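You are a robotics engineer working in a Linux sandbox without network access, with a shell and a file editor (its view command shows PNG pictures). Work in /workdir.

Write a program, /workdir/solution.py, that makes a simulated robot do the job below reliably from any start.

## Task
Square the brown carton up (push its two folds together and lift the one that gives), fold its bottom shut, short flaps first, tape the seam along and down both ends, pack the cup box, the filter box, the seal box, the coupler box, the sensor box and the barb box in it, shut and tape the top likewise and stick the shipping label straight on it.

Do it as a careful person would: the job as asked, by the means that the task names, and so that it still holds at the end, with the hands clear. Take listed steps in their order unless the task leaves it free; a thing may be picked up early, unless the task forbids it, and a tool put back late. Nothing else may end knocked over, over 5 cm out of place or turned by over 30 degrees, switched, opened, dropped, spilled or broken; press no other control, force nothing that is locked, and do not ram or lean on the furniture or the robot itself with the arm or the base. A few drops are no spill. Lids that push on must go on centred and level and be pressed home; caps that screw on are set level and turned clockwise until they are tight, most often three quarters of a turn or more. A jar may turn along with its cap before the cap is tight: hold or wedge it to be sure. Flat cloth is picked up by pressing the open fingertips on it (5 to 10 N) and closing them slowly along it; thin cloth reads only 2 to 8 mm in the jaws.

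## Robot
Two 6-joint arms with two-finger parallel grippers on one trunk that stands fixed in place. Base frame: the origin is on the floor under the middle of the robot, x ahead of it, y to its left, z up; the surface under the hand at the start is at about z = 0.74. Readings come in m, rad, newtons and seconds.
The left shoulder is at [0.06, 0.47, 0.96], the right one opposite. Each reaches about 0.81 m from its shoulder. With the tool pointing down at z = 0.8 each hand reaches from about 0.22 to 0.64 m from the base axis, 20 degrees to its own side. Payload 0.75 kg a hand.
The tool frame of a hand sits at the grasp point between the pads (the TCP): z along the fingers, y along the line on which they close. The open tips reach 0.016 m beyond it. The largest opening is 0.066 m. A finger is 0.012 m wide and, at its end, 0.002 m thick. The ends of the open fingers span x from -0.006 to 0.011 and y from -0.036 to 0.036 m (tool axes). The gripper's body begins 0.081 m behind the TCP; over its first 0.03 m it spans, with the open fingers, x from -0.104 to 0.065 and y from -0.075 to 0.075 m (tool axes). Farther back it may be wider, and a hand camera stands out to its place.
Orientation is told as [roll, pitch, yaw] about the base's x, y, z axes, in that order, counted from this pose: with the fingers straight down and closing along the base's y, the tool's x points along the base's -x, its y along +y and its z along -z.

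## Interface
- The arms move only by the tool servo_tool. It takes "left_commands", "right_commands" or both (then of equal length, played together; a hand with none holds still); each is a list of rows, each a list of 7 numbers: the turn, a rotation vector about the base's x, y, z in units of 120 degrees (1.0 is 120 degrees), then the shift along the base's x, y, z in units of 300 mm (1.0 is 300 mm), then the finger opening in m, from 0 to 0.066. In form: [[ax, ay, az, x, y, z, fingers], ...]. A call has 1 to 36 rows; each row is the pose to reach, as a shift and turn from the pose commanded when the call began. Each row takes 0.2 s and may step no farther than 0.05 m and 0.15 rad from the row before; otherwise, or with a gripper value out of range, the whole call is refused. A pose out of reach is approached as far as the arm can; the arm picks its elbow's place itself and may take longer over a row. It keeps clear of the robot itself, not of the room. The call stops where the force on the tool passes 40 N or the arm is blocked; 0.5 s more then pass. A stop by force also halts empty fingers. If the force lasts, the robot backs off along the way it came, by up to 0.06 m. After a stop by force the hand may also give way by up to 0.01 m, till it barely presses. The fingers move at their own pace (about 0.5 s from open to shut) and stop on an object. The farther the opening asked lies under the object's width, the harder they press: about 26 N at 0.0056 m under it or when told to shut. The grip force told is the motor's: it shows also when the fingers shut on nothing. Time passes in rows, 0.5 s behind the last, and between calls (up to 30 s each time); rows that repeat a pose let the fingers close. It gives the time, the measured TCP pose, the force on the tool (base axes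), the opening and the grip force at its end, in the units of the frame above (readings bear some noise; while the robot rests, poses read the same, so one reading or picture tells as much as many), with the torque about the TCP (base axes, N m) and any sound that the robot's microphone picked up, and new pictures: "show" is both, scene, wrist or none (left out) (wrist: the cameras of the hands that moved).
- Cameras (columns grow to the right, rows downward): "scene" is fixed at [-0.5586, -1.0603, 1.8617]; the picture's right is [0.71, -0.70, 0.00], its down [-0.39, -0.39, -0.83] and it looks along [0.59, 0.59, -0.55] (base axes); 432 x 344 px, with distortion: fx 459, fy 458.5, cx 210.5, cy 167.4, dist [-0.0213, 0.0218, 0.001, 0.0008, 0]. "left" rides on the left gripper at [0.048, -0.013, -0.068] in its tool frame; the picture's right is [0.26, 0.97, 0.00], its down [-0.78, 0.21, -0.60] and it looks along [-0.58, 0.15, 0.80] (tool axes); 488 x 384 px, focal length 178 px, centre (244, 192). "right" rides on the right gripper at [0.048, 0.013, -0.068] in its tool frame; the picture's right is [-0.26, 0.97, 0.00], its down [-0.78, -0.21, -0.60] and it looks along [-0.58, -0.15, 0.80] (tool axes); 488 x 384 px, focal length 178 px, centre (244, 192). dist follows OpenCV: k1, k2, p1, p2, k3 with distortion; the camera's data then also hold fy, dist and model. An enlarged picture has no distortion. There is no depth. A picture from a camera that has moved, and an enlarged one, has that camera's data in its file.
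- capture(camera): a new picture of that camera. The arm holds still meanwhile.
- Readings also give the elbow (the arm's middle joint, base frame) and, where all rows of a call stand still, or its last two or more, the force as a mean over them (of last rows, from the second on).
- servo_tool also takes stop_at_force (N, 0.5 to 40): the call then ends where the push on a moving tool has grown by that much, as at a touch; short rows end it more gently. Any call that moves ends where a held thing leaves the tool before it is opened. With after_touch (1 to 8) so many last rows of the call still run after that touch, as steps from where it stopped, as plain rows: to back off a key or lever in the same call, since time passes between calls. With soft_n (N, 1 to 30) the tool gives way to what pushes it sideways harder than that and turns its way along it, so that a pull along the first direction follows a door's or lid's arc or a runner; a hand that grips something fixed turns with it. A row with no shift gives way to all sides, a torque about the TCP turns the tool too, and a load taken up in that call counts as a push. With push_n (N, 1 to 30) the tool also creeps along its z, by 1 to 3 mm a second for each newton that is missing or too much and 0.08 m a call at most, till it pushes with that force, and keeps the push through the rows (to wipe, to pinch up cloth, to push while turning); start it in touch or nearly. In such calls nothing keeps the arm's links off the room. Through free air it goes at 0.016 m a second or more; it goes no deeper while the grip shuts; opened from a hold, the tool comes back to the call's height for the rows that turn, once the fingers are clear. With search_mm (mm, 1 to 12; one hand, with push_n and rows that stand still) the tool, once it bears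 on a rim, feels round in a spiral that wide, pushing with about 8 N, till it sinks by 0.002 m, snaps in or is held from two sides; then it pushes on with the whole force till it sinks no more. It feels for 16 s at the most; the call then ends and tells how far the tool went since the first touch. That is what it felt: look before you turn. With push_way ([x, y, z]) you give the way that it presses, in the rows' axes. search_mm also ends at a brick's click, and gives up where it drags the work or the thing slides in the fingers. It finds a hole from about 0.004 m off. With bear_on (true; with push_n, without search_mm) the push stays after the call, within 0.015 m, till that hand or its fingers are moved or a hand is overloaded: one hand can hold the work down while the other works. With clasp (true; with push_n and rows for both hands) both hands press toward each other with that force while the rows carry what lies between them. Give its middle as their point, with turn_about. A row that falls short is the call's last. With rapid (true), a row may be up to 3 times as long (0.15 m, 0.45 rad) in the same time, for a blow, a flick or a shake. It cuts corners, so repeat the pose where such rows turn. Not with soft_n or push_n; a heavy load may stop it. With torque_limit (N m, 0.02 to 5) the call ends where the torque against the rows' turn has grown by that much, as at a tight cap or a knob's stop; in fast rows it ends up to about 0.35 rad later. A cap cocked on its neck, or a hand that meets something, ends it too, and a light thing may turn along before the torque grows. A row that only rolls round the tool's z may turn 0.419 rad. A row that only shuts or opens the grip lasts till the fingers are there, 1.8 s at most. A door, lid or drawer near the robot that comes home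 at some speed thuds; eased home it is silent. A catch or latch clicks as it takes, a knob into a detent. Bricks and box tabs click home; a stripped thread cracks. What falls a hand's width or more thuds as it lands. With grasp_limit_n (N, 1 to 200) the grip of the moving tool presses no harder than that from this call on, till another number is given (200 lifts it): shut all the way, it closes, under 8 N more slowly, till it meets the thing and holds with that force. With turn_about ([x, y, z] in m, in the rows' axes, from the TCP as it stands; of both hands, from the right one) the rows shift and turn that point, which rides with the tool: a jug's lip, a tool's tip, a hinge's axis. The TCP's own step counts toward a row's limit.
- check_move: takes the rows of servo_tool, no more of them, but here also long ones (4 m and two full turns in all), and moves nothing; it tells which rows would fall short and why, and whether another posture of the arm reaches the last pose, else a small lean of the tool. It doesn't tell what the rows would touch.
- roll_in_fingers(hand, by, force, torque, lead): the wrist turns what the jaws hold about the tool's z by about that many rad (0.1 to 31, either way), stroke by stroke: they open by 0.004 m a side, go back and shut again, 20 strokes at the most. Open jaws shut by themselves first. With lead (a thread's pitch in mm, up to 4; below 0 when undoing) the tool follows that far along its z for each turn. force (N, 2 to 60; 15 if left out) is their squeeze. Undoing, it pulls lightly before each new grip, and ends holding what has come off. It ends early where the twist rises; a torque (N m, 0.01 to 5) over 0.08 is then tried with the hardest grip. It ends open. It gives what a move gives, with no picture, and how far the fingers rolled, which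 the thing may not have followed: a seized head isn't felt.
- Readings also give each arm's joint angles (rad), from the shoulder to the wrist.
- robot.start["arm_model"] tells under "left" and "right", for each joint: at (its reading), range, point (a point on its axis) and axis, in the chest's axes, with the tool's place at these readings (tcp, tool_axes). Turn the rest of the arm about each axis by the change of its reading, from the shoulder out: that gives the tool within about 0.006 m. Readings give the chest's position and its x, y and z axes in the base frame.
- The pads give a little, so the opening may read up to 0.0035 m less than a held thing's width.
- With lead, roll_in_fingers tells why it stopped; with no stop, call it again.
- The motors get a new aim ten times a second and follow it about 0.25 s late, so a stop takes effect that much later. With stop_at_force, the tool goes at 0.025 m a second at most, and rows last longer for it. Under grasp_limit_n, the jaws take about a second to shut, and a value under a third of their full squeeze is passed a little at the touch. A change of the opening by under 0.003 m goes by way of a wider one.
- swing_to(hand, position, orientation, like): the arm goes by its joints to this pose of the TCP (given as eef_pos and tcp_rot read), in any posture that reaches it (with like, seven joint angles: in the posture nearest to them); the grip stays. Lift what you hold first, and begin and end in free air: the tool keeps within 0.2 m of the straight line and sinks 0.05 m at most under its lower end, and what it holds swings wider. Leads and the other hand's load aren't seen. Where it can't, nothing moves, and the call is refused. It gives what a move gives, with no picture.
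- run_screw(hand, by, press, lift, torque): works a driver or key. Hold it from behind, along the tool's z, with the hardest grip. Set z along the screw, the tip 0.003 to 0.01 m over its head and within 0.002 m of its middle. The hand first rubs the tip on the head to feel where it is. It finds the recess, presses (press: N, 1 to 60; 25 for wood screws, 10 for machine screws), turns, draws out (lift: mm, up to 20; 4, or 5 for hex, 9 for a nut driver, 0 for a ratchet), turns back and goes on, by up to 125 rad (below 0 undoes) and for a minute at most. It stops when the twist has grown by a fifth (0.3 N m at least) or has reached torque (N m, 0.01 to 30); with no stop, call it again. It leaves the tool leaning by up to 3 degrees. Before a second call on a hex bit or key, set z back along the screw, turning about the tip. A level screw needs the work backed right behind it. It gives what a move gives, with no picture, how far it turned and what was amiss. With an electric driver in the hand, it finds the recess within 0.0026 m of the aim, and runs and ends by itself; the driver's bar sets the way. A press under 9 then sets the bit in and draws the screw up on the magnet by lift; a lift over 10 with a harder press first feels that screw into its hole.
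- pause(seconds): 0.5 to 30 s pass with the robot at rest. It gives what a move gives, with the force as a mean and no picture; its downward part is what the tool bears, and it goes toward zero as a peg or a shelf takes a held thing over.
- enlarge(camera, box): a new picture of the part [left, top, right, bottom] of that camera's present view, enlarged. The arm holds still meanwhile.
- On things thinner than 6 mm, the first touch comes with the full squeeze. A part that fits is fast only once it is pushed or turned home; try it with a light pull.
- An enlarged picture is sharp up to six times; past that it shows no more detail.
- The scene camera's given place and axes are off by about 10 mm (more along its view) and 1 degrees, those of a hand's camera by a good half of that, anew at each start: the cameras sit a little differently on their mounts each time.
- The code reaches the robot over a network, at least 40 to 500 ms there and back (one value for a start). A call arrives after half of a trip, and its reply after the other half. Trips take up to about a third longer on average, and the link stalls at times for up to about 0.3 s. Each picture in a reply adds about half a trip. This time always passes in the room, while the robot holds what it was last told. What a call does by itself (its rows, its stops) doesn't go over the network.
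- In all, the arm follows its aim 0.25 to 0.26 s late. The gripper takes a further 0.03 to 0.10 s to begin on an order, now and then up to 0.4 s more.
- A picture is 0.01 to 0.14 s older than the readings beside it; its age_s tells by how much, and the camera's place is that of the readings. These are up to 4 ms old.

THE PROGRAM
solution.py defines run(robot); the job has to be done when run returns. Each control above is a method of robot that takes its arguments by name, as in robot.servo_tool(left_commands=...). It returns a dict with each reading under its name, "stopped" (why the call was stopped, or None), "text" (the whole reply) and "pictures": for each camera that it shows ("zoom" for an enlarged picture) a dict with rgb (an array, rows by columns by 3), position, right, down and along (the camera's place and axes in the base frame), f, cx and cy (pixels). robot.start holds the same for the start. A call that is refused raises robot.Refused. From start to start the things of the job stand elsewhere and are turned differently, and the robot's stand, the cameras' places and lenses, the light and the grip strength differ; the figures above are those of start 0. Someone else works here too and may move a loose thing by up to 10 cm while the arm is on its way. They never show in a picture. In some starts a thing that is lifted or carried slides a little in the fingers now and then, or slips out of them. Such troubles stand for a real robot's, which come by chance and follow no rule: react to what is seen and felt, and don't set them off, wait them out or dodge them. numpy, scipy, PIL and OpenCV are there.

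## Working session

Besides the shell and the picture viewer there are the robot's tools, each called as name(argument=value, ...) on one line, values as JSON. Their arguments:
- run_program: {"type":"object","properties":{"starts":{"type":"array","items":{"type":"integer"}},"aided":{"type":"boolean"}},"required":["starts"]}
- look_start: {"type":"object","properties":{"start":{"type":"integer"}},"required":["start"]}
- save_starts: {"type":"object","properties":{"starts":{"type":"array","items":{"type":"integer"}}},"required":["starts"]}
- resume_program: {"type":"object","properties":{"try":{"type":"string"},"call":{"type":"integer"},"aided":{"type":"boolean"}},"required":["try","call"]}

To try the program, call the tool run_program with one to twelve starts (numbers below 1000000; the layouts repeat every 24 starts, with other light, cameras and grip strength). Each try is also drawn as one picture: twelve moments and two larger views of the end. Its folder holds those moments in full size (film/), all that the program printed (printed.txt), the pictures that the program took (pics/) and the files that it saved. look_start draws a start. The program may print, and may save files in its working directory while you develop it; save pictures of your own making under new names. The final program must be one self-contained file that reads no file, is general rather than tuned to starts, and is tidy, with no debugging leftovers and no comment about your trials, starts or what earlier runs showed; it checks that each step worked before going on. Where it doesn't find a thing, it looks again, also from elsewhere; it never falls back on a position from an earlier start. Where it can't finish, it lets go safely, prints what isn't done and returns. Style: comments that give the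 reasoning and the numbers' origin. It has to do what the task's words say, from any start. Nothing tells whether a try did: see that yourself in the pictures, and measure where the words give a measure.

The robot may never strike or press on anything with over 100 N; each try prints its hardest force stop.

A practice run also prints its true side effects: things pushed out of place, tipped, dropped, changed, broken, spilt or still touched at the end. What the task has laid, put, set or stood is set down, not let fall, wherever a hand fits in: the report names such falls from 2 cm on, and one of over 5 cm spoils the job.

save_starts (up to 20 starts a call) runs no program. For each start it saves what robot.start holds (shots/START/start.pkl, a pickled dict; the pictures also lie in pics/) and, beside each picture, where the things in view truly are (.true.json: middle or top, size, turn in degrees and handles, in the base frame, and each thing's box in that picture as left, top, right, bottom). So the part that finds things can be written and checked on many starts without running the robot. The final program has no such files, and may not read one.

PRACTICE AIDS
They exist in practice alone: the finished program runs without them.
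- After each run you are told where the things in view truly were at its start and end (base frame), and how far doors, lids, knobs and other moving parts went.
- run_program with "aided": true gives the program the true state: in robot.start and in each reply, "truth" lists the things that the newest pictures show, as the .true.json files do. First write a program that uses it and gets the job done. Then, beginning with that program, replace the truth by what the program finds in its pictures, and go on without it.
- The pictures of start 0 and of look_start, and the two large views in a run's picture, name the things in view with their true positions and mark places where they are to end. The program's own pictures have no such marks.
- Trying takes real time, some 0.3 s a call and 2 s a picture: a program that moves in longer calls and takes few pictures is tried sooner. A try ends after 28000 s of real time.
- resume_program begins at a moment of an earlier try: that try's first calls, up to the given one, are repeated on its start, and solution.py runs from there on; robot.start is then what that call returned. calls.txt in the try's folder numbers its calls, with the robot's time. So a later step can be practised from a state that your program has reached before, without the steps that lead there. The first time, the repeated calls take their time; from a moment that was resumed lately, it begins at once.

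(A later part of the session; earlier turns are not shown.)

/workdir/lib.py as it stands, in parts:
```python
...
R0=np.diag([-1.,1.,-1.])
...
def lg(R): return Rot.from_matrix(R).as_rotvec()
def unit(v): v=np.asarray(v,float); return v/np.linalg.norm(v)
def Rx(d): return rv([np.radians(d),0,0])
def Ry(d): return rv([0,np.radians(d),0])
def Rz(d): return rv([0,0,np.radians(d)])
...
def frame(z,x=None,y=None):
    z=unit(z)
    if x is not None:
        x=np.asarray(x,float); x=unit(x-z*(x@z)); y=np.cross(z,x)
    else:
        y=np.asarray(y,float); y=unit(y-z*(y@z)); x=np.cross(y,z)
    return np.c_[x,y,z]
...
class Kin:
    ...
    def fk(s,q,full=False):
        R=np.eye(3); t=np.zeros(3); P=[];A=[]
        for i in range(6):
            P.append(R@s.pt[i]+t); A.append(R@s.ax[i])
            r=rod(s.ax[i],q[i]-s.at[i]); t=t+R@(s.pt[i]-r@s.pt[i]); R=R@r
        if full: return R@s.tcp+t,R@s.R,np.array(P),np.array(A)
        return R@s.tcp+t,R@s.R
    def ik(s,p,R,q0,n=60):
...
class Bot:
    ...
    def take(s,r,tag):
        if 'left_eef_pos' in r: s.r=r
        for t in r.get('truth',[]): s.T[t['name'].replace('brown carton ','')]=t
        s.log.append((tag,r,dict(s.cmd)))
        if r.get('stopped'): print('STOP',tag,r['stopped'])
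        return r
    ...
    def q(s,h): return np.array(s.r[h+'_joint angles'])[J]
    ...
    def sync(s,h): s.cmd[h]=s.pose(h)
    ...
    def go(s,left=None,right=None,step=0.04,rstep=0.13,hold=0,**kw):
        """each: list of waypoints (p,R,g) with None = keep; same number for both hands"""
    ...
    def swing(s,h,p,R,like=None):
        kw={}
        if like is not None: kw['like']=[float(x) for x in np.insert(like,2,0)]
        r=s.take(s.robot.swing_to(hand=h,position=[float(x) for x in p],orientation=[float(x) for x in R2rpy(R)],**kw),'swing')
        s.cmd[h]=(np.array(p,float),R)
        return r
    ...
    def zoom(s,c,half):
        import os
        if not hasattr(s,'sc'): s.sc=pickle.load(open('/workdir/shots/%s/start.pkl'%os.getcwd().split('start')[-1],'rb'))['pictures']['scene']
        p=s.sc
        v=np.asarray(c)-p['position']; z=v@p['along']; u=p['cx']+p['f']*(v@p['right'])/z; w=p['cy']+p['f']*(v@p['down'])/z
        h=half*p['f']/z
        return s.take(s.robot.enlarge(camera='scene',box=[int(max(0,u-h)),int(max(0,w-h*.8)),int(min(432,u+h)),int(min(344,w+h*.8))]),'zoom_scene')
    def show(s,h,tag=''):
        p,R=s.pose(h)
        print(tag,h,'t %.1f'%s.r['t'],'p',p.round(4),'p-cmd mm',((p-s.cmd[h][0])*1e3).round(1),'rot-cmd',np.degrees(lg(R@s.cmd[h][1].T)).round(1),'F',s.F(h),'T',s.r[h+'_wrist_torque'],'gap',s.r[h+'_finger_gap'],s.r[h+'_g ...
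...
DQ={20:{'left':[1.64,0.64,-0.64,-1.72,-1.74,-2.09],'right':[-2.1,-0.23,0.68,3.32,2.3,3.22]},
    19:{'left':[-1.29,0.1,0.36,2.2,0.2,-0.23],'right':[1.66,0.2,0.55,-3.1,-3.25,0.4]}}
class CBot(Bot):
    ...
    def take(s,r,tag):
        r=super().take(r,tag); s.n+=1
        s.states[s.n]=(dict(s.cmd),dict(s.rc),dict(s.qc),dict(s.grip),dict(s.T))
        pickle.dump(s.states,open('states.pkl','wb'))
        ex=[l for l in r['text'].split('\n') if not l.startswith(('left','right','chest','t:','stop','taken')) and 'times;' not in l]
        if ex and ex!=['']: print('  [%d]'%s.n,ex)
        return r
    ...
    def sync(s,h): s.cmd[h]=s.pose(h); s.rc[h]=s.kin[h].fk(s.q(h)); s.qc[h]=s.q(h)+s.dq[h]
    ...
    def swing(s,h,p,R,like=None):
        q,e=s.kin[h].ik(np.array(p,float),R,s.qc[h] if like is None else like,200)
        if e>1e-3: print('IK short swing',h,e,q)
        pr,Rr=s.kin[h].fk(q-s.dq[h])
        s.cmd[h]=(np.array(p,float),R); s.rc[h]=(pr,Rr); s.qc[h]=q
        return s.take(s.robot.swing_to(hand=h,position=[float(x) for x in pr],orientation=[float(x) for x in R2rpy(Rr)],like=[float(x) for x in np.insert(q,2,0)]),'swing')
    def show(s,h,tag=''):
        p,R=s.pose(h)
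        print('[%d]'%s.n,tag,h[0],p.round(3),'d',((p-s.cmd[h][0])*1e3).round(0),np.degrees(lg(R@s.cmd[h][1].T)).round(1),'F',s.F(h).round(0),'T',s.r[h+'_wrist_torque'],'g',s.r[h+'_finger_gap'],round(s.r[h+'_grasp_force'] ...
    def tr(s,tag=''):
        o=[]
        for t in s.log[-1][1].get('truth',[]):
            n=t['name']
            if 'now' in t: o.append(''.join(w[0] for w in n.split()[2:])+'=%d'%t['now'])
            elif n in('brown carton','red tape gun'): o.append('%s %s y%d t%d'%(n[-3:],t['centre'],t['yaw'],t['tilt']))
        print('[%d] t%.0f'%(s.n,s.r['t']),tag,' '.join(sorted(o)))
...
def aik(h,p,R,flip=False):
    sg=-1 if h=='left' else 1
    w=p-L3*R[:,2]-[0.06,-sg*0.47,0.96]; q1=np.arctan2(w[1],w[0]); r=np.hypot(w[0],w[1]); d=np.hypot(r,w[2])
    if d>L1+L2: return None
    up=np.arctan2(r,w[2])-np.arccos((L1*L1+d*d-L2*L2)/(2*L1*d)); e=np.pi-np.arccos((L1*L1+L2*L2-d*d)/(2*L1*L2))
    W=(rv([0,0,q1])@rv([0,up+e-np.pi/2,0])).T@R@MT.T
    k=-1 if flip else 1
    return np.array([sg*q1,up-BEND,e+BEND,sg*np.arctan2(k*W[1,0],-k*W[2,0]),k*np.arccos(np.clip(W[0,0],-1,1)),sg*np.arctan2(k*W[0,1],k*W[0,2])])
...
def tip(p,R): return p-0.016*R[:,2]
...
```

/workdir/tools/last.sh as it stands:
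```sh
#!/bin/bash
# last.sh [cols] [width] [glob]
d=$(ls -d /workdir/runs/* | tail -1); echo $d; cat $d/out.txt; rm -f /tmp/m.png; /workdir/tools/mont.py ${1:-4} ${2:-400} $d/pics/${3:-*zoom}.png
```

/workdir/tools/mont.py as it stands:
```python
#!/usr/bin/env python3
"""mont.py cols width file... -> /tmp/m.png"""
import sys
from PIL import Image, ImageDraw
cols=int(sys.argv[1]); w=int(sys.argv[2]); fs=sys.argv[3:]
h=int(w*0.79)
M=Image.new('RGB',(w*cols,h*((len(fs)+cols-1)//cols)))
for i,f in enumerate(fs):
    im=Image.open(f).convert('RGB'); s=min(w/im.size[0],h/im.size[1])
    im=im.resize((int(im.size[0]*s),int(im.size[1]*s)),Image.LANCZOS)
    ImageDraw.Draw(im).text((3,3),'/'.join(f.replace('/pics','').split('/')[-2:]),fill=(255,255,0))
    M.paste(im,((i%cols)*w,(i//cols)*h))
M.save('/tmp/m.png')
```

run_program(starts=[20,7], aided=true)

```text
start 20: the program ran to its end; ended at 730 s after 262 calls; force stops 0; side effects: none; picture: runs/019_start20/film.png
truly, at the start (base frame, m): brown carton middle [0.409, 0.059, 0.742], turned -74.0 degrees; cup box middle [0.599, 0.407, 0.765], turned 135.0 degrees; brown carton inside top [0.369, 0.047, 0.823], turned -74.0 degrees; filter box middle [0.535, 0.478, 0.765], turned 128.0 degrees; seal box middle [0.539, 0.354, 0.765], turned 130.0 degrees; coupler box middle [0.475, 0.425, 0.765], turned 137.0 degrees; sensor box middle [0.479, 0.3, 0.765], turned 136.0 degrees; barb box middle [0.416, 0.372, 0.765], turned 129.0 degrees; shipping label middle [0.409, -0.455, 0.815], turned -89.0 degrees; brown carton front bottom flap middle [0.324, 0.034, 0.742], turned to 0.0 degrees (shut 90.0, open 0.0); brown carton left bottom flap middle [0.319, 0.064, 0.748], turned to 0.0 degrees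 (shut 90.0, open 0.0); brown carton back bottom flap middle [0.369, -0.119, 0.751], turned to 0.0 degrees (shut 90.0, open 0.0); brown carton left wall middle [0.401, 0.088, 0.748], turned to 2.0 degrees (shut 90.0, open 0.0); brown carton back wall middle [0.454, -0.094, 0.751], turned to 178.0 degrees (shut 90.0, open 0.0); parts board middle [0.513, 0.395, 0.744], turned 132.0 degrees; brown carton left top flap middle [0.482, 0.112, 0.748], turned to 0.0 degrees (shut 90.0, open 0.0)
truly, at the end (base frame, m): brown carton middle [0.409, 0.059, 0.742], turned -74.0 degrees; cup box middle [0.599, 0.407, 0.765], turned 135.0 degrees; brown carton inside top [0.369, 0.047, 0.823], turned -74.0 degrees; filter box middle [0.535, 0.478, 0.765], turned 128.0 degrees; seal box middle [0.539, 0.354, 0.765], turned 130.0 degrees; coupler box middle [0.475, 0.425, 0.765], turned 137.0 degrees; sensor box middle [0.479, 0.3, 0.765], turned 136.0 degrees; barb box middle [0.416, 0.372, 0.765], turned 129.0 degrees; shipping label middle [0.409, -0.455, 0.815], turned -89.0 degrees; red tape gun middle [0.438, -0.277, 0.769], turned 9.0 degrees; label feeder middle [0.435, -0.455, 0.777], turned -89.0 degrees; brown carton back bottom flap middle [0.369, -0.119, 0.751], turned to 0.0 degrees (shut 90.0, open 0.0); brown carton back wall middle [0.454, -0.094, 0.751], turned to 178.0 degrees (shut 90.0, open 0.0); brown carton back top flap middle [0.539, -0.07, 0.751], turned to 0.0 degrees (shut 90.0, open 0.0); parts board middle [0.513, 0.395, 0.744], turned 132.0 degrees
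truly, parts that move: brown carton front bottom flap turns from 90 (shut) to 0 (open) degrees: 0 at the start, 0 to 0 on the way, 0 at the end; brown carton left bottom flap turns from 90 (shut) to 0 (open) degrees: 0 at the start, 0 to 0 on the way, 0 at the end; brown carton back bottom flap turns from 90 (shut) to 0 (open) degrees: 0 at the start, 0 to 0 on the way, 0 at the end; brown carton left wall turns from 90 (shut) to 0 (open) degrees: 2 at the start, 2 to 2 on the way, 2 at the end; brown carton back wall turns from 90 (shut) to 0 (open) degrees: 178 at the start, 178 to 178 on the way, 178 at the end; brown carton left top flap turns from 90 (shut) to 0 (open) degrees: 0 at the start, 0 to 0 on the way, 0 at the end; brown carton front top flap turns from 90 (shut) to 0 (open) degrees: 0 at the start, 0 to 0 on the way, 0 at the end; brown carton back top flap turns from 90 (shut) to 0 (open) degrees: 0 at the start, 0 to 0 on the way, 0 at the end

start 7: the program ran to its end; ended at 768 s after 262 calls; force stops 0; side effects: none; picture: runs/019_start7/film.png
truly, at the start (base frame, m): cup box middle [0.495, 0.463, 0.765], turned -90.0 degrees; brown carton inside top [0.438, 0.127, 0.823], turned -93.0 degrees; filter box middle [0.49, 0.367, 0.765], turned -97.0 degrees; seal box middle [0.575, 0.458, 0.765], turned -95.0 degrees; coupler box middle [0.57, 0.363, 0.765], turned -88.0 degrees; sensor box middle [0.655, 0.454, 0.765], turned -89.0 degrees; barb box middle [0.65, 0.358, 0.765], turned -96.0 degrees; shipping label middle [0.428, -0.396, 0.815], turned -88.0 degrees; brown carton back bottom flap middle [0.384, -0.03, 0.751], turned to 0.0 degrees (shut 90.0, open 0.0); brown carton right bottom flap middle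 [0.386, -0.06, 0.745], turned to -0.0 degrees (shut 90.0, open 0.0); brown carton front bottom flap middle [0.391, 0.13, 0.742], turned to 0.0 degrees (shut 90.0, open 0.0); brown carton left bottom flap middle [0.397, 0.159, 0.748], turned to 0.0 degrees (shut 90.0, open 0.0); brown carton back wall middle [0.473, -0.034, 0.751], turned to 178.0 degrees (shut 90.0, open 0.0); parts board middle [0.564, 0.411, 0.744], turned -93.0 degrees; brown carton right wall middle [0.471, -0.065, 0.745], turned to 2.0 degrees (shut 90.0, open 0.0); brown carton left wall middle [0.481, 0.155, 0.748], turned to 2.0 degrees (shut 90.0, open 0.0)
truly, at the end (base frame, m): cup box middle [0.495, 0.463, 0.765], turned -90.0 degrees; brown carton inside top [0.438, 0.127, 0.823], turned -93.0 degrees; filter box middle [0.49, 0.367, 0.765], turned -97.0 degrees; seal box middle [0.575, 0.458, 0.765], turned -95.0 degrees; coupler box middle [0.57, 0.363, 0.765], turned -88.0 degrees; sensor box middle [0.655, 0.454, 0.765], turned -89.0 degrees; barb box middle [0.65, 0.358, 0.765], turned -96.0 degrees; shipping label middle [0.428, -0.396, 0.815], turned -88.0 degrees; red tape gun middle [0.462, -0.221, 0.769], turned -5.0 degrees; brown carton left bottom flap middle [0.397, 0.159, 0.748], turned to 0.0 degrees (shut 90.0, open 0.0); label feeder middle [0.453, -0.395, 0.777], turned -88.0 degrees; brown carton left wall middle [0.481, 0.155, 0.748], turned to 2.0 degrees (shut 90.0, open 0.0); brown carton front bottom flap middle [0.391, 0.13, 0.742], turned to 0.0 degrees (shut 90.0, open 0.0); parts board middle [0.564, 0.411, 0.744], turned -93.0 degrees; brown carton right wall middle [0.471, -0.065, 0.745], turned to 2.0 degrees (shut 90.0, open 0.0); brown carton back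 wall middle [0.473, -0.034, 0.751], turned to 178.0 degrees (shut 90.0, open 0.0)
truly, parts that move: brown carton back bottom flap turns from 90 (shut) to 0 (open) degrees: 0 at the start, 0 to 0 on the way, 0 at the end; brown carton right bottom flap turns from 90 (shut) to 0 (open) degrees: -0 at the start, -0 to -0 on the way, -0 at the end; brown carton front bottom flap turns from 90 (shut) to 0 (open) degrees: 0 at the start, 0 to 0 on the way, 0 at the end; brown carton left bottom flap turns from 90 (shut) to 0 (open) degrees: 0 at the start, 0 to 0 on the way, 0 at the end; brown carton back wall turns from 90 (shut) to 0 (open) degrees: 178 at the start, 178 to 178 on the way, 178 at the end; brown carton right wall turns from 90 (shut) to 0 (open) degrees: 2 at the start, 2 to 2 on the way, 2 at the end; brown carton left wall turns from 90 (shut) to 0 (open) degrees: 2 at the start, 2 to 2 on the way, 2 at the end; brown carton left top flap turns from 90 (shut) to 0 (open) degrees: 0 at the start, 0 to 0 on the way, 0 at the end
```

```bash
cd /workdir; cat > tools/plot.py <<'E'
import numpy as np, cv2
def plots(L,cols=6,w=260,h=200,out='/tmp/m.png'):
    rows=(len(L)+cols-1)//cols; im=np.full((rows*h,cols*w,3),255,np.uint8)
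    for k,(t,*ser) in enumerate(L):
        ox,oy=k%cols*w,k//cols*h; X=np.concatenate([np.ravel(s[0]) for s in ser]); Y=np.concatenate([np.ravel(s[1]) for s in ser])
        x0,x1,y0,y1=X.min(),X.max()+1e-9,Y.min(),Y.max()+1e-9
        f=lambda x,y:(int(ox+8+(x-x0)/(x1-x0)*(w-16)),int(oy+h-8-(y-y0)/(y1-y0)*(h-34)))
        cv2.rectangle(im,(ox,oy),(ox+w-1,oy+h-1),(150,150,150))
        if y0<0<y1: cv2.line(im,f(x0,0),f(x1,0),(200,200,200))
        if x0<0<x1: cv2.line(im,f(0,y0),f(0,y1),(200,200,200))
        for s,c in zip(ser,[(200,0,0),(0,0,220),(0,150,0),(0,150,200),(150,0,150),(0,0,0)]*4):
            for x,y in zip(np.ravel(s[0]),np.ravel(s[1])): cv2.circle(im,f(x,y),1,c,-1)
        cv2.putText(im,'%s x %.3g..%.3g y %.3g..%.3g'%(t,x0,x1,y0,y1),(ox+3,oy+13),0,.36,(0,0,0))
    cv2.imwrite(out,im)
E
cat > tools/fric2.py <<'E'
import sys; sys.path[:0]=['/workdir','/workdir/tools']
from lib import *; from plot import plots
L=[]
for st in (20,7):
    D,kin=pickle.load(open('/workdir/runs/019_start%d/fr.pkl'%st,'rb'))
    for h in H:
        qc=np.array([d[h][0] for d in D]); q=np.array([d[h][1] for d in D])
        # joints from pose reading
        qp=np.array([kin[h].ik(d[h][5],d[h][6],d[h][1])[0] for d in D])
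        print(st,h,'pose-vs-joint',((qp-q).mean(0)*1e3).round(1),((qp-q).std(0)*1e3).round(1))
        e=(q-qc)[1:]; dq=np.diff(q,axis=0)
        for j in range(6):
            L.append(('%d%s%d'%(st,h[0],j),(np.clip(dq[:,j],-.15,.15),e[:,j]*1e3)))
            m=abs(dq[:,j])>.04; print('   ',j,'+ %.1f %.1f  - %.1f %.1f'%(e[m&(dq[:,j]>0),j].mean()*1e3,e[m&(dq[:,j]>0),j].std()*1e3,e[m&(dq[:,j]<0),j].mean()*1e3,e[m&(dq[:,j]<0),j].std()*1e3),end='')
        print()
plots(L,h=170)
E
python tools/fric2.py
```

```text
20 left pose-vs-joint [ 0.   0.  -0.  -0.1 -0.2  0.2] [0.8 0.8 1.  0.9 0.9 1. ]
    0 + -4.7 2.3  - 5.2 2.1    1 + 6.2 2.4  - 22.0 4.7    2 + 0.6 3.1  - 16.3 3.1    3 + -4.2 4.5  - 3.1 4.3    4 + -2.8 3.0  - 2.7 3.7    5 + -6.4 3.3  - 6.6 3.2
20 right pose-vs-joint [-0.  -0.1  0.2  0.   0.1  0. ] [0.7 1.1 1.7 1.  1.2 1. ]
    0 + -4.6 2.3  - 6.0 2.2    1 + 6.6 5.7  - 26.6 10.9    2 + 1.0 4.0  - 13.6 9.2    3 + -1.5 3.1  - 5.6 3.2    4 + -1.8 4.8  - 4.8 4.3    5 + -5.5 4.4  - 4.8 3.2
7 left pose-vs-joint [ 0.  -0.1  0.2 -0.  -0.2  0. ] [0.7 0.8 1.1 0.9 1.  1. ]
    0 + -4.7 2.0  - 4.7 1.8    1 + 5.4 2.8  - 22.1 5.3    2 + 1.7 3.0  - 18.3 3.4    3 + -5.0 4.5  - 2.4 4.8    4 + -3.6 3.5  - 2.0 4.0    5 + -6.7 3.1  - 6.5 2.6
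7 right pose-vs-joint [ 0.1  0.3 -0.2  0.  -0.   0. ] [0.7 1.  1.3 0.9 1.1 1.1]
    0 + -4.9 2.3  - 5.0 2.2    1 + 3.9 3.2  - 21.5 7.9    2 + 2.4 4.6  - 19.6 5.2    3 + -2.0 3.2  - 4.9 4.4    4 + -2.3 3.8  - 3.9 4.1    5 + -4.8 4.7  - 4.9 2.9
```

View /tmp/m.png

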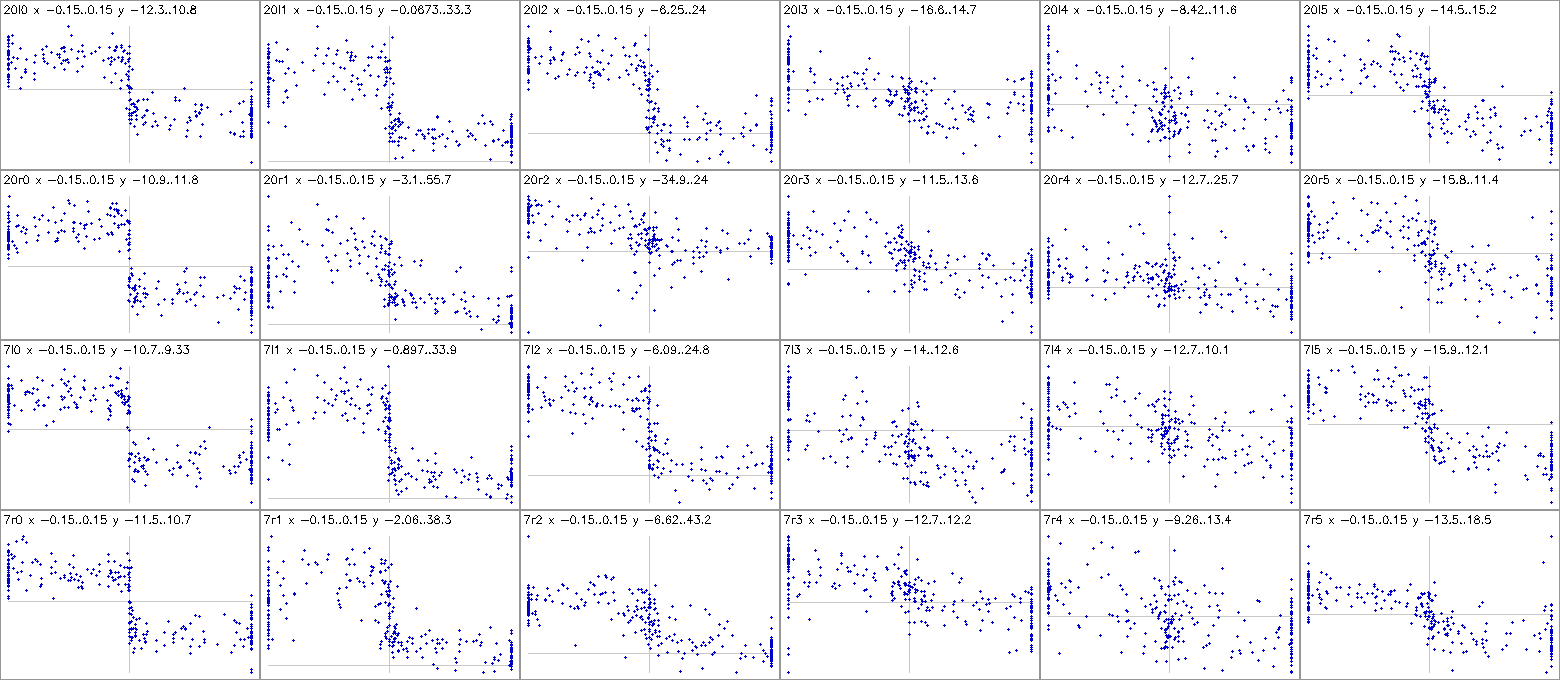

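```bash
cd /workdir && cat > tools/fric3.py <<'E'
import sys; sys.path[:0]=['/workdir','/workdir/tools']
from lib import *; from plot import plots
from scipy.optimize import least_squares
L=[]
def grav(k,q):
    p,R,P,A=k.fk(q,True); w=p-0.2*R[:,2]; g=np.array([0,0,-9.81])
    ms=[(1,0.79,P[1]+0.68*(P[2]-P[1])),(2,0.73,P[2]+0.6*(w-P[2])),(5,0.7,w+0.09*R[:,2]-0.005*R[:,0])]
    return np.array([sum(A[j]@np.cross(c-P[j],m*g) for i,m,c in ms if i>=j) for j in range(6)]),np.r_[np.cross(A,p-P).T,A.T]
for st in (20,7):
    D,kin=pickle.load(open('/workdir/runs/019_start%d/fr.pkl'%st,'rb'))
    for h in H:
        qc=np.array([d[h][0] for d in D]); q=np.array([kin[h].ik(d[h][5],d[h][6],d[h][1])[0] for d in D])
        G,Jm=map(np.array,zip(*[grav(kin[h],x) for x in q])); Ji=np.linalg.inv(Jm)
        def sim(x):
            f=x[:6]+x[6:12]*abs(G); c=qc+(x[12:18]*G+Ji@x[18:24])*1e-3; s=q[0]; o=[]
            for i in range(len(q)): s=np.clip(s,c[i]-f[i]*1e-3,c[i]+f[i]*1e-3); o.append(s)
            return q-np.array(o)
        r=least_squares(lambda x:np.r_[sim(x).ravel()*1e3,x*.01],np.r_[[5]*6,[0]*18],loss='soft_l1',f_scale=2)
        e=sim(r.x); print(st,h,r.x.round(1).reshape(4,6).tolist(),(e.std(0)*1e3).round(1))
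        c=np.einsum('nij,nj->ni',Jm,e)*1e3
        for j in range(6): L.append(('%d%s%s'%(st,h[0],'xyzabc'[j]),(np.arange(len(c)),c[:,j])))
        W=np.array([np.r_[d[h][2],d[h][3]] for d in D]); tau=np.einsum('nij,ni->nj',Jm,W)
        ee=q-qc-(r.x[12:18]*G+Ji@r.x[18:24])*1e-3
        print('   K',[(round(np.polyfit(ee[:,j],tau[:,j],1)[0]),round(np.corrcoef(ee[:,j],tau[:,j])[0,1],2)) for j in range(6)])
plots(L,h=150)
E
python tools/fric3.py | sed 's/np.float64//g'; cat runs/019_start20/out.txt | head
```

```text
20 left [[4.5, 1.5, 8.5, 1.3, 1.4, 5.7], [-0.0, 1.5, -0.3, 5.4, 3.2, 11.4], [-0.0, 2.9, 3.5, 15.4, 8.0, 37.9], [0.9, -0.3, 0.2, -0.0, -1.4, -0.3]] [2.1 2.4 3.  2.6 3.1 3.4]
   K [(19, (0.29)), (26, (0.49)), (94, (0.84)), (8, (0.15)), (8, (0.05)), (7, (0.79))]
20 right [[5.3, 5.0, 1.0, 2.3, 2.4, 4.3], [-0.0, 1.0, 1.7, 0.2, 0.6, 24.2], [0.0, 2.8, 4.0, 14.6, 12.3, -34.3], [0.6, 0.7, 0.8, 0.9, -1.9, 0.3]] [2.1 4.  5.9 2.5 4.  3.6]
   K [(21, (0.28)), (17, (0.36)), (63, (0.55)), (6, (0.13)), (14, (0.09)), (6, (0.68))]
7 left [[4.8, 4.0, 4.1, 2.1, 1.8, 5.9], [-0.0, 1.0, 1.1, 1.9, 1.1, -6.5], [-0.0, 2.8, 3.3, 15.0, 10.9, 15.6], [0.3, 0.0, -0.1, 0.5, -0.9, -0.2]] [1.8 2.4 3.4 2.5 3.  3. ]
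   K [(19, (0.24)), (24, (0.47)), (96, (0.84)), (9, (0.15)), (20, (0.12)), (7, (0.81))]
7 right [[5.0, 3.6, 5.1, 1.9, 1.0, 3.9], [-0.0, 1.1, 0.8, 2.2, 6.2, 39.2], [-0.0, 2.8, 3.2, 16.3, 9.8, 34.1], [-0.1, -0.3, 0.6, -1.0, -1.5, -0.6]] [2.  3.6 5.  2.6 3.3 3.5]
   K [(22, (0.3)), (20, (0.35)), (87, (0.75)), (12, (0.23)), (16, (0.08)), (5, (0.66))]
```

View /tmp/m.png

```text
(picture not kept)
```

```bash
cd /workdir
cat >> lib.py <<'E'
SAG=np.array([0,2.8,3.4,15,10,15])*1e-3; FR0=np.array([4.9,3.5,4.5,2.5,2.5,5])*1e-3; FR1=np.array([0,1.1,1.0,1,1,0])*1e-3
class FBot(CBot):
    def __init__(s,robot,dq,state=None):
        s.sg={h:np.zeros(6) for h in H}; s.load={h:None for h in H}
        super().__init__(robot,dq,state)
    def ff(s,h,q):
        p,R,P,A=s.kin[h].fk(q,True); w=p-0.2*R[:,2]; g=np.array([0,0,-9.81])
        ms=[(1,0.79,P[1]+0.68*(P[2]-P[1])),(2,0.73,P[2]+0.6*(w-P[2])),(5,0.7,w+0.09*R[:,2]-0.005*R[:,0])]
        if s.load[h]: ms.append((5,s.load[h][0],p+R@s.load[h][1]))
        G=np.array([sum(A[j]@np.cross(c-P[j],m*g) for i,m,c in ms if i>=j) for j in range(6)])
        s.sg[h]=np.clip(s.sg[h]+(q-s.qc[h])/0.002,-1,1)
        return q-s.dq[h]-SAG*G+s.sg[h]*(FR0+FR1*abs(G))
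    def play(s,paths,**kw):
        n=max(len(v) for v in paths.values())
        paths={h:list(v)+[v[-1]]*(n-len(v)) for h,v in paths.items()}
        for i in range(0,n,36):
            a={}
            for h,v in paths.items():
                p0,Rc=s.rc[h]; rows=[]; worst=0
                for p,R,g in v[i:i+36]:
                    q,e=s.kin[h].ik(p,R,s.qc[h]); worst=max(worst,e)
                    pr,Rr=s.kin[h].fk(s.ff(h,q)); s.qc[h]=q
                    rows.append([*map(float,lg(Rr@Rc.T)/np.radians(120)),*map(float,(pr-p0)/0.3),float(g)])
                if worst>1e-3: print('IK short',h,round(worst,4),q.round(2))
                s.rc[h]=(pr,Rr); s.cmd[h]=(np.array(p),R); s.grip[h]=g
                a[h+'_commands']=rows
            r=s.robot.servo_tool(**a,**kw)
            if r['stopped']:
                s.r=r
                for h in paths: s.sync(h)
            s.take(r,'servo')
            if r['stopped']: break
        return r
    def home(s):
        for h,y in zip(H,(.25,-.2)):
            p=np.array([.40,y,0.95]); R=Ry(-15)@R0
            s.swing(h,p,R,like=aik(h,p,R))
E
mkdir -p exp; cat > exp/common.py <<'E'
from lib import *
def rad(d): return np.radians(d)
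def cs(d): return np.cos(rad(d))
def sn(d): return np.sin(rad(d))
def drag(b,to):
    t=b.T['brown carton']; c=np.array(t['centre']); yaw=t['yaw']+90
    def at(c,yaw,z):
        Z=Rz(yaw); o={}
        for h,y,k in (('left',0.06,-1),('right',-0.08,1)):
            R=Z@Rx(k*25)@Ry(-15)@R0; p=c+Z@[0,y,0]; p[2]=z; o[h]=(tip(p,R),R,0.0)
        return o
    b.go(**at(c,yaw,.80)); b.go(**at(c,yaw,.746),step=.015); b.show('left'); b.show('right')
    b.go(**at(np.array([*to,0]),0,.746),step=.01,rstep=.04); b.tr()
    b.go(**at(np.array([*to,0]),0,.82)); b.show('left'); b.show('right'); b.tr()
def fork(O,u,th,psi,g=0.03,push=0.0,down=0.0):
    C=O+(0.22+0.16*cs(th))*u+(0.16*sn(th)+0.003)*up
    z=-cs(psi)*u-sn(psi)*up; y=-sn(psi)*u+cs(psi)*up
    if th>psi: Lw=C-g*cs(psi)/sn(th)*(cs(th)*u+sn(th)*up)
    else: Lw=C+np.interp(th,[5,psi],[0.011,g*cs(psi)/sn(psi)])*z
    R=frame(z,y=y)
    d=unit(O-C) if th>5 else -u
    return tip(Lw+g/2*y+push*d-down*up,R),R,g
E
cat > solution.py <<'E'
import sys
sys.path[:0]=["/workdir","/workdir/exp"]
from common import *
def run(robot):
    b=FBot(robot,DQ[20]); b.home(); drag(b,(0.42,0.10))
    t=b.T['brown carton']; u=Rz(t['yaw'])@[1,0,0]; O=np.array(t['centre'])-0.11*u; O[2]=.74
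    def stop(pitch,d,z=0):
        R=frame(sn(pitch)*u-cs(pitch)*up,x=-u); return tip(O+d*u+(z+0.005*sn(pitch))*up,R),R,0.05
    def rep(): b.show('left'); b.show('right'); b.zoom(O+.15*u+.08*up,.25); b.tr()
    p,R,g=fork(O,u,2,60,push=-0.015)
    b.go(left=[stop(25,-.02,.05)],right=[(p+.05*up,R,g)])
    b.go(left=[stop(25,-.02,-.001)],right=[(p,R,g)],step=.012); rep()
    b.go(left=stop(25,.008),right=fork(O,u,2,60,push=.014),step=.005); rep()
    for ths in ((6,10,15),(20,30,40),(50,60,70,80,90)):
        b.go(left=[stop(np.interp(t,[10,80],[25,55]),np.interp(t,[20,60],[.008,-.003])) for t in ths],right=[fork(O,u,t,np.interp(t,[50,90],[60,50]),push=np.interp(t,[20,60],[.014,.002])) for t in ths],step=.008); rep()
    b.go(right=fork(O,u,90,50,down=.008),step=.004); b.go(left=stop(55,-.03,.01),step=.01); b.go(left=stop(55,-.2,.15)); rep()
    for ths in ((100,110,120),(130,140,150),(155,)):
        b.go(right=[fork(O,u,t,t/2+5,down=np.interp(t,[110,140],[.008,0])) for t in ths],step=.008); rep()
    b.go(right=[fork(O,u,t,t/2+5,down=np.interp(t,[100,150],[-.02,0])) for t in range(150,85,-10)],step=.012); b.tr()
    b.go(right=fork(O,u,90,50,push=-.08)); rep()
    b.take(robot.pause(seconds=20),'p'); b.tr()
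E
```

```text
(no output)
```

run_program(starts=[20], aided=true)

```text
start 20: the program crashed; ended at 37 s after 28 calls; force stops 0; side effects: none; picture: runs/020_start20/film.png
truly, at the start (base frame, m): brown carton middle [0.409, 0.059, 0.742], turned -74.0 degrees; cup box middle [0.599, 0.407, 0.765], turned 135.0 degrees; brown carton inside top [0.369, 0.047, 0.823], turned -74.0 degrees; filter box middle [0.535, 0.478, 0.765], turned 128.0 degrees; seal box middle [0.539, 0.354, 0.765], turned 130.0 degrees; coupler box middle [0.475, 0.425, 0.765], turned 137.0 degrees; sensor box middle [0.479, 0.3, 0.765], turned 136.0 degrees; barb box middle [0.416, 0.372, 0.765], turned 129.0 degrees; shipping label middle [0.409, -0.455, 0.815], turned -89.0 degrees; brown carton front bottom flap middle [0.324, 0.034, 0.742], turned to 0.0 degrees (shut 90.0, open 0.0); brown carton left bottom flap middle [0.319, 0.064, 0.748], turned to 0.0 degrees (shut 90.0, open 0.0); brown carton back bottom flap middle [0.369, -0.119, 0.751], turned to 0.0 degrees (shut 90.0, open 0.0); brown carton left wall middle [0.401, 0.088, 0.748], turned to 2.0 degrees (shut 90.0, open 0.0); brown carton back wall middle [0.454, -0.094, 0.751], turned to 178.0 degrees (shut 90.0, open 0.0); parts board middle [0.513, 0.395, 0.744], turned 132.0 degrees; brown carton left top flap middle [0.482, 0.112, 0.748], turned to 0.0 degrees (shut 90.0, open 0.0)
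truly, at the end (base frame, m): brown carton middle [0.419, 0.094, 0.742], turned -85.0 degrees; cup box middle [0.599, 0.407, 0.765], turned 135.0 degrees; brown carton inside top [0.377, 0.091, 0.823], turned -85.0 degrees; filter box middle [0.535, 0.478, 0.765], turned 128.0 degrees; seal box middle [0.539, 0.354, 0.765], turned 130.0 degrees; coupler box middle [0.475, 0.425, 0.765], turned 137.0 degrees; sensor box middle [0.482, 0.312, 0.765], turned 117.0 degrees; barb box middle [0.416, 0.375, 0.765], turned 124.0 degrees; shipping label middle [0.409, -0.455, 0.815], turned -89.0 degrees; brown carton left wall middle [0.417, 0.124, 0.748], turned to 2.0 degrees (shut 90.0, open 0.0); brown carton left bottom flap middle [0.332, 0.117, 0.748], turned to 0.0 degrees (shut 90.0, open 0.0); brown carton front bottom flap middle [0.331, 0.087, 0.742], turned to 0.0 degrees (shut 90.0, open 0.0); brown carton left top flap middle [0.502, 0.131, 0.748], turned to 0.0 degrees (shut 90.0, open 0.0); brown carton front top flap middle [0.508, 0.101, 0.742], turned to 0.0 degrees (shut 90.0, open 0.0); parts board middle [0.513, 0.395, 0.744], turned 132.0 degrees; brown carton back wall middle [0.433, -0.065, 0.751], turned to 178.0 degrees (shut 90.0, open 0.0)
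truly, parts that move: brown carton front bottom flap turns from 90 (shut) to 0 (open) degrees: 0 at the start, 0 to 0 on the way, 0 at the end; brown carton left bottom flap turns from 90 (shut) to 0 (open) degrees: 0 at the start, 0 to 0 on the way, 0 at the end; brown carton back bottom flap turns from 90 (shut) to 0 (open) degrees: 0 at the start, 0 to 0 on the way, 0 at the end; brown carton left wall turns from 90 (shut) to 0 (open) degrees: 2 at the start, 2 to 2 on the way, 2 at the end; brown carton back wall turns from 90 (shut) to 0 (open) degrees: 178 at the start, 178 to 178 on the way, 178 at the end; brown carton left top flap turns from 90 (shut) to 0 (open) degrees: 0 at the start, 0 to 0 on the way, 0 at the end; brown carton front top flap turns from 90 (shut) to 0 (open) degrees: 0 at the start, 0 to 0 on the way, 0 at the end; brown carton back top flap turns from 90 (shut) to 0 (open) degrees: 0 at the start, 0 to 0 on the way, 0 at the end
Traceback (most recent call last):
  File "solution.py", line 19, in run
    b.go(right=[fork(O,u,t,t/2+5,down=np.interp(t,[100,150],[-.02,0])) for t in range(150,85,-10)],step=.012); b.tr()
    ~~~~^^^^^^^^^^^^^^^^^^^^^^^^^^^^^^^^^^^^^^^^^^^^^^^^^^^^^^^^^^^^^^^^^^^^^^^^^^^^^^^^^^^^^^^^^^^^^^^^^^^^^
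  File "/workdir/lib.py", line 99, in go
    return s.play(paths,**kw)
           ~~~~~~^^^^^^^^^^^^
  File "/workdir/lib.py", line 233, in play
    r=s.robot.servo_tool(**a,**kw)
Refused: row 12 steps farther than a row can; nothing moved
```

```bash
cd /workdir && tools/last.sh 5 320
```

```text
/workdir/runs/020_start20
[4]  l [0.384 0.12  0.763] d [-3. -2.  3.] [-0.   0.  -0.3] F [-5.  7. 11.] T [0.09, 0.1, -0.08] g 0.0 20
[4]  r [ 0.43  -0.024  0.767] d [1. 1. 7.] [ 0.3 -0.4 -0.3] F [-5. -7.  9.] T [-0.1, 0.12, 0.04] g 0.0 23
[5] t8  bbf=0 bw=178 fbf=0 ftf=0 lbf=0 ltf=0 lw=2 ton [0.423, 0.099, 0.742] y-86 t0
[6]  l [0.416 0.168 0.833] d [ 0.  2. -1.] [-0.1  0.2  0.3] F [-1.  0. -3.] T [0.01, -0.04, -0.02] g 0.0 21
[6]  r [0.418 0.013 0.833] d [ 2.  0. -1.] [-0.1 -0.3 -0.1] F [ 1.  1. -2.] T [0.0, -0.02, 0.02] g 0.0 22
[6] t9  bbf=0 btf=0 bw=178 fbf=0 lbf=0 ltf=0 lw=2 ton [0.421, 0.099, 0.742] y-86 t0
[8]  l [0.412 0.236 0.757] d [0. 1. 1.] [ 0.  -0.   0.2] F [-2.  1.  3.] T [0.03, 0.11, -0.03] g 0.0502 0
[8]  r [ 0.445 -0.165  0.776] d [ 4. 10. 16.] [ 1.4 -1.3  0.1] F [-5.  1. 17.] T [-0.75, -0.2, -0.17] g 0.0281 0
[9] t14  bbf=0 btf=0 bw=178 gun [0.438, -0.278, 0.772] y8 t9 lbf=0 ltf=0 lw=2 ton [0.421, 0.099, 0.742] y-86 t0
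[10]  l [0.419 0.215 0.757] d [5. 7. 0.] [ 0.2 -0.2  0.6] F [-4.  4.  2.] T [-0.01, -0.01, -0.08] g 0.0502 0
[10]  r [ 0.45  -0.15   0.771] d [12. -5. 11.] [ 0.3 -1.3 -0.8] F [-4. -6. 12.] T [-1.03, -0.23, -0.15] g 0.0303 0
[11] t16  bbf=0 btf=0 bw=178 gun [0.442, -0.271, 0.772] y8 t9 lbf=0 ltf=0 lw=2 ton [0.42, 0.101, 0.744] y-85 t1
[12]  l [0.416 0.208 0.758] d [ 2. -0.  1.] [ 0.  -0.3  0.1] F [ 1. -0.  2.] T [0.02, -0.09, 0.05] g 0.0503 0
[12]  r [ 0.437 -0.139  0.792] d [-1.  1. -2.] [-0.2  0.4 -0.1] F [ 0. -0. -2.] T [0.0, -0.06, -0.02] g 0.0303 0
[13] t18  bbf=0 btf=0 bw=178 gun [0.443, -0.279, 0.769] y8 t0 lbf=0 ltf=0 lw=2 ton [0.419, 0.094, 0.742] y-85 t0
[14]  l [0.412 0.214 0.757] d [-0. -2.  1.] [-0.3 -0.  -0.1] F [ 1. -1.  2.] T [0.02, 0.01, 0.04] g 0.0505 0
[14]  r [ 0.436 -0.113  0.849] d [ 1. -1. -2.] [-0.3  0.3  0.1] F [-0. -1. -3.] T [0.04, -0.03, -0.01] g 0.0303 0
[15] t21  bbf=0 btf=0 bw=178 ftf=0 lbf=0 ltf=0 lw=2 ton [0.419, 0.094, 0.742] y-85 t0
[16]  l [0.409 0.221 0.756] d [-3. -3.  3.] [-0.4 -0.3 -0.6] F [-1. -2.  5.] T [0.29, -0.13, -0.01] g 0.0502 0
[16]  r [ 0.429 -0.009  0.904] d [ 1. -1.  0.] [ 0.   0.1 -0.2] F [-3. -5. -0.] T [-0.05, -0.04, 0.09] g 0.0303 0
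[17] t25  btf=0 bw=178 fbf=0 ftf=0 lbf=0 ltf=0 lw=2 ton [0.419, 0.094, 0.742] y-85 t0
[20]  l [0.4   0.422 0.905] d [1. 1. 1.] [-0.1 -0.2  0.3] F [ 0. -1. -2.] T [0.04, -0.05, 0.03] g 0.0503 0
[20]  r [ 0.429 -0.009  0.896] d [ 0.  0. -1.] [ 0.  -0.2 -0. ] F [1. 1. 0.] T [-0.09, 0.04, -0.02] g 0.0303 0
[21] t29  bbf=0 btf=0 bw=178 fbf=0 ftf=0 lw=2 ton [0.419, 0.094, 0.742] y-85 t0
[22]  l [0.399 0.422 0.905] d [0. 1. 2.] [ 0.  -0.1  0. ] F [-1. -0. -2.] T [0.05, -0.09, 0.0] g 0.0503 0
[22]  r [0.423 0.068 0.885] d [-1. -0.  0.] [ 0.   0.2 -0.1] F [-6. -8. -1.] T [0.04, -0.03, 0.05] g 0.0303 0
[23] t32  bw=178 fbf=0 ftf=0 lbf=0 ltf=0 lw=2 ton [0.419, 0.094, 0.742] y-85 t0
IK short right 0.0957 [1.   1.09 0.33 0.1  1.45 0.93]
[24]  l [0.399 0.423 0.905] d [1. 2. 2.] [ 0.1 -0.2  0.2] F [ 1. -0. -2.] T [0.04, -0.07, 0.02] g 0.0503 0
[24]  r [0.391 0.081 0.898] d [-28. -49.  62.] [ 5.9 -4.4 -0.1] F [ 4.  6. -0.] T [-0.04, -0.01, 0.06] g 0.0303 0
[25] t35  bw=178 fbf=0 ftf=0 lbf=0 ltf=0 lw=2 ton [0.419, 0.094, 0.742] y-85 t0
IK short right 0.1102 [1.02 1.09 0.33 0.07 1.46 0.94]
[26]  l [0.4   0.423 0.906] d [1. 2. 2.] [ 0.1 -0.2  0.2] F [-0.  0. -2.] T [0.01, -0.09, 0.0] g 0.0503 0
[26]  r [0.386 0.081 0.895] d [-32. -57.  71.] [ 6.9 -4.9 -0.1] F [ 4.  6. -1.] T [-0.01, -0.03, 0.04] g 0.0303 0
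[27] t36  bw=178 fbf=0 ftf=0 lbf=0 ltf=0 lw=2 ton [0.419, 0.094, 0.742] y-85 t0
IK short right 0.2203 [0.74 1.22 0.03 0.73 2.2  1.45]
```

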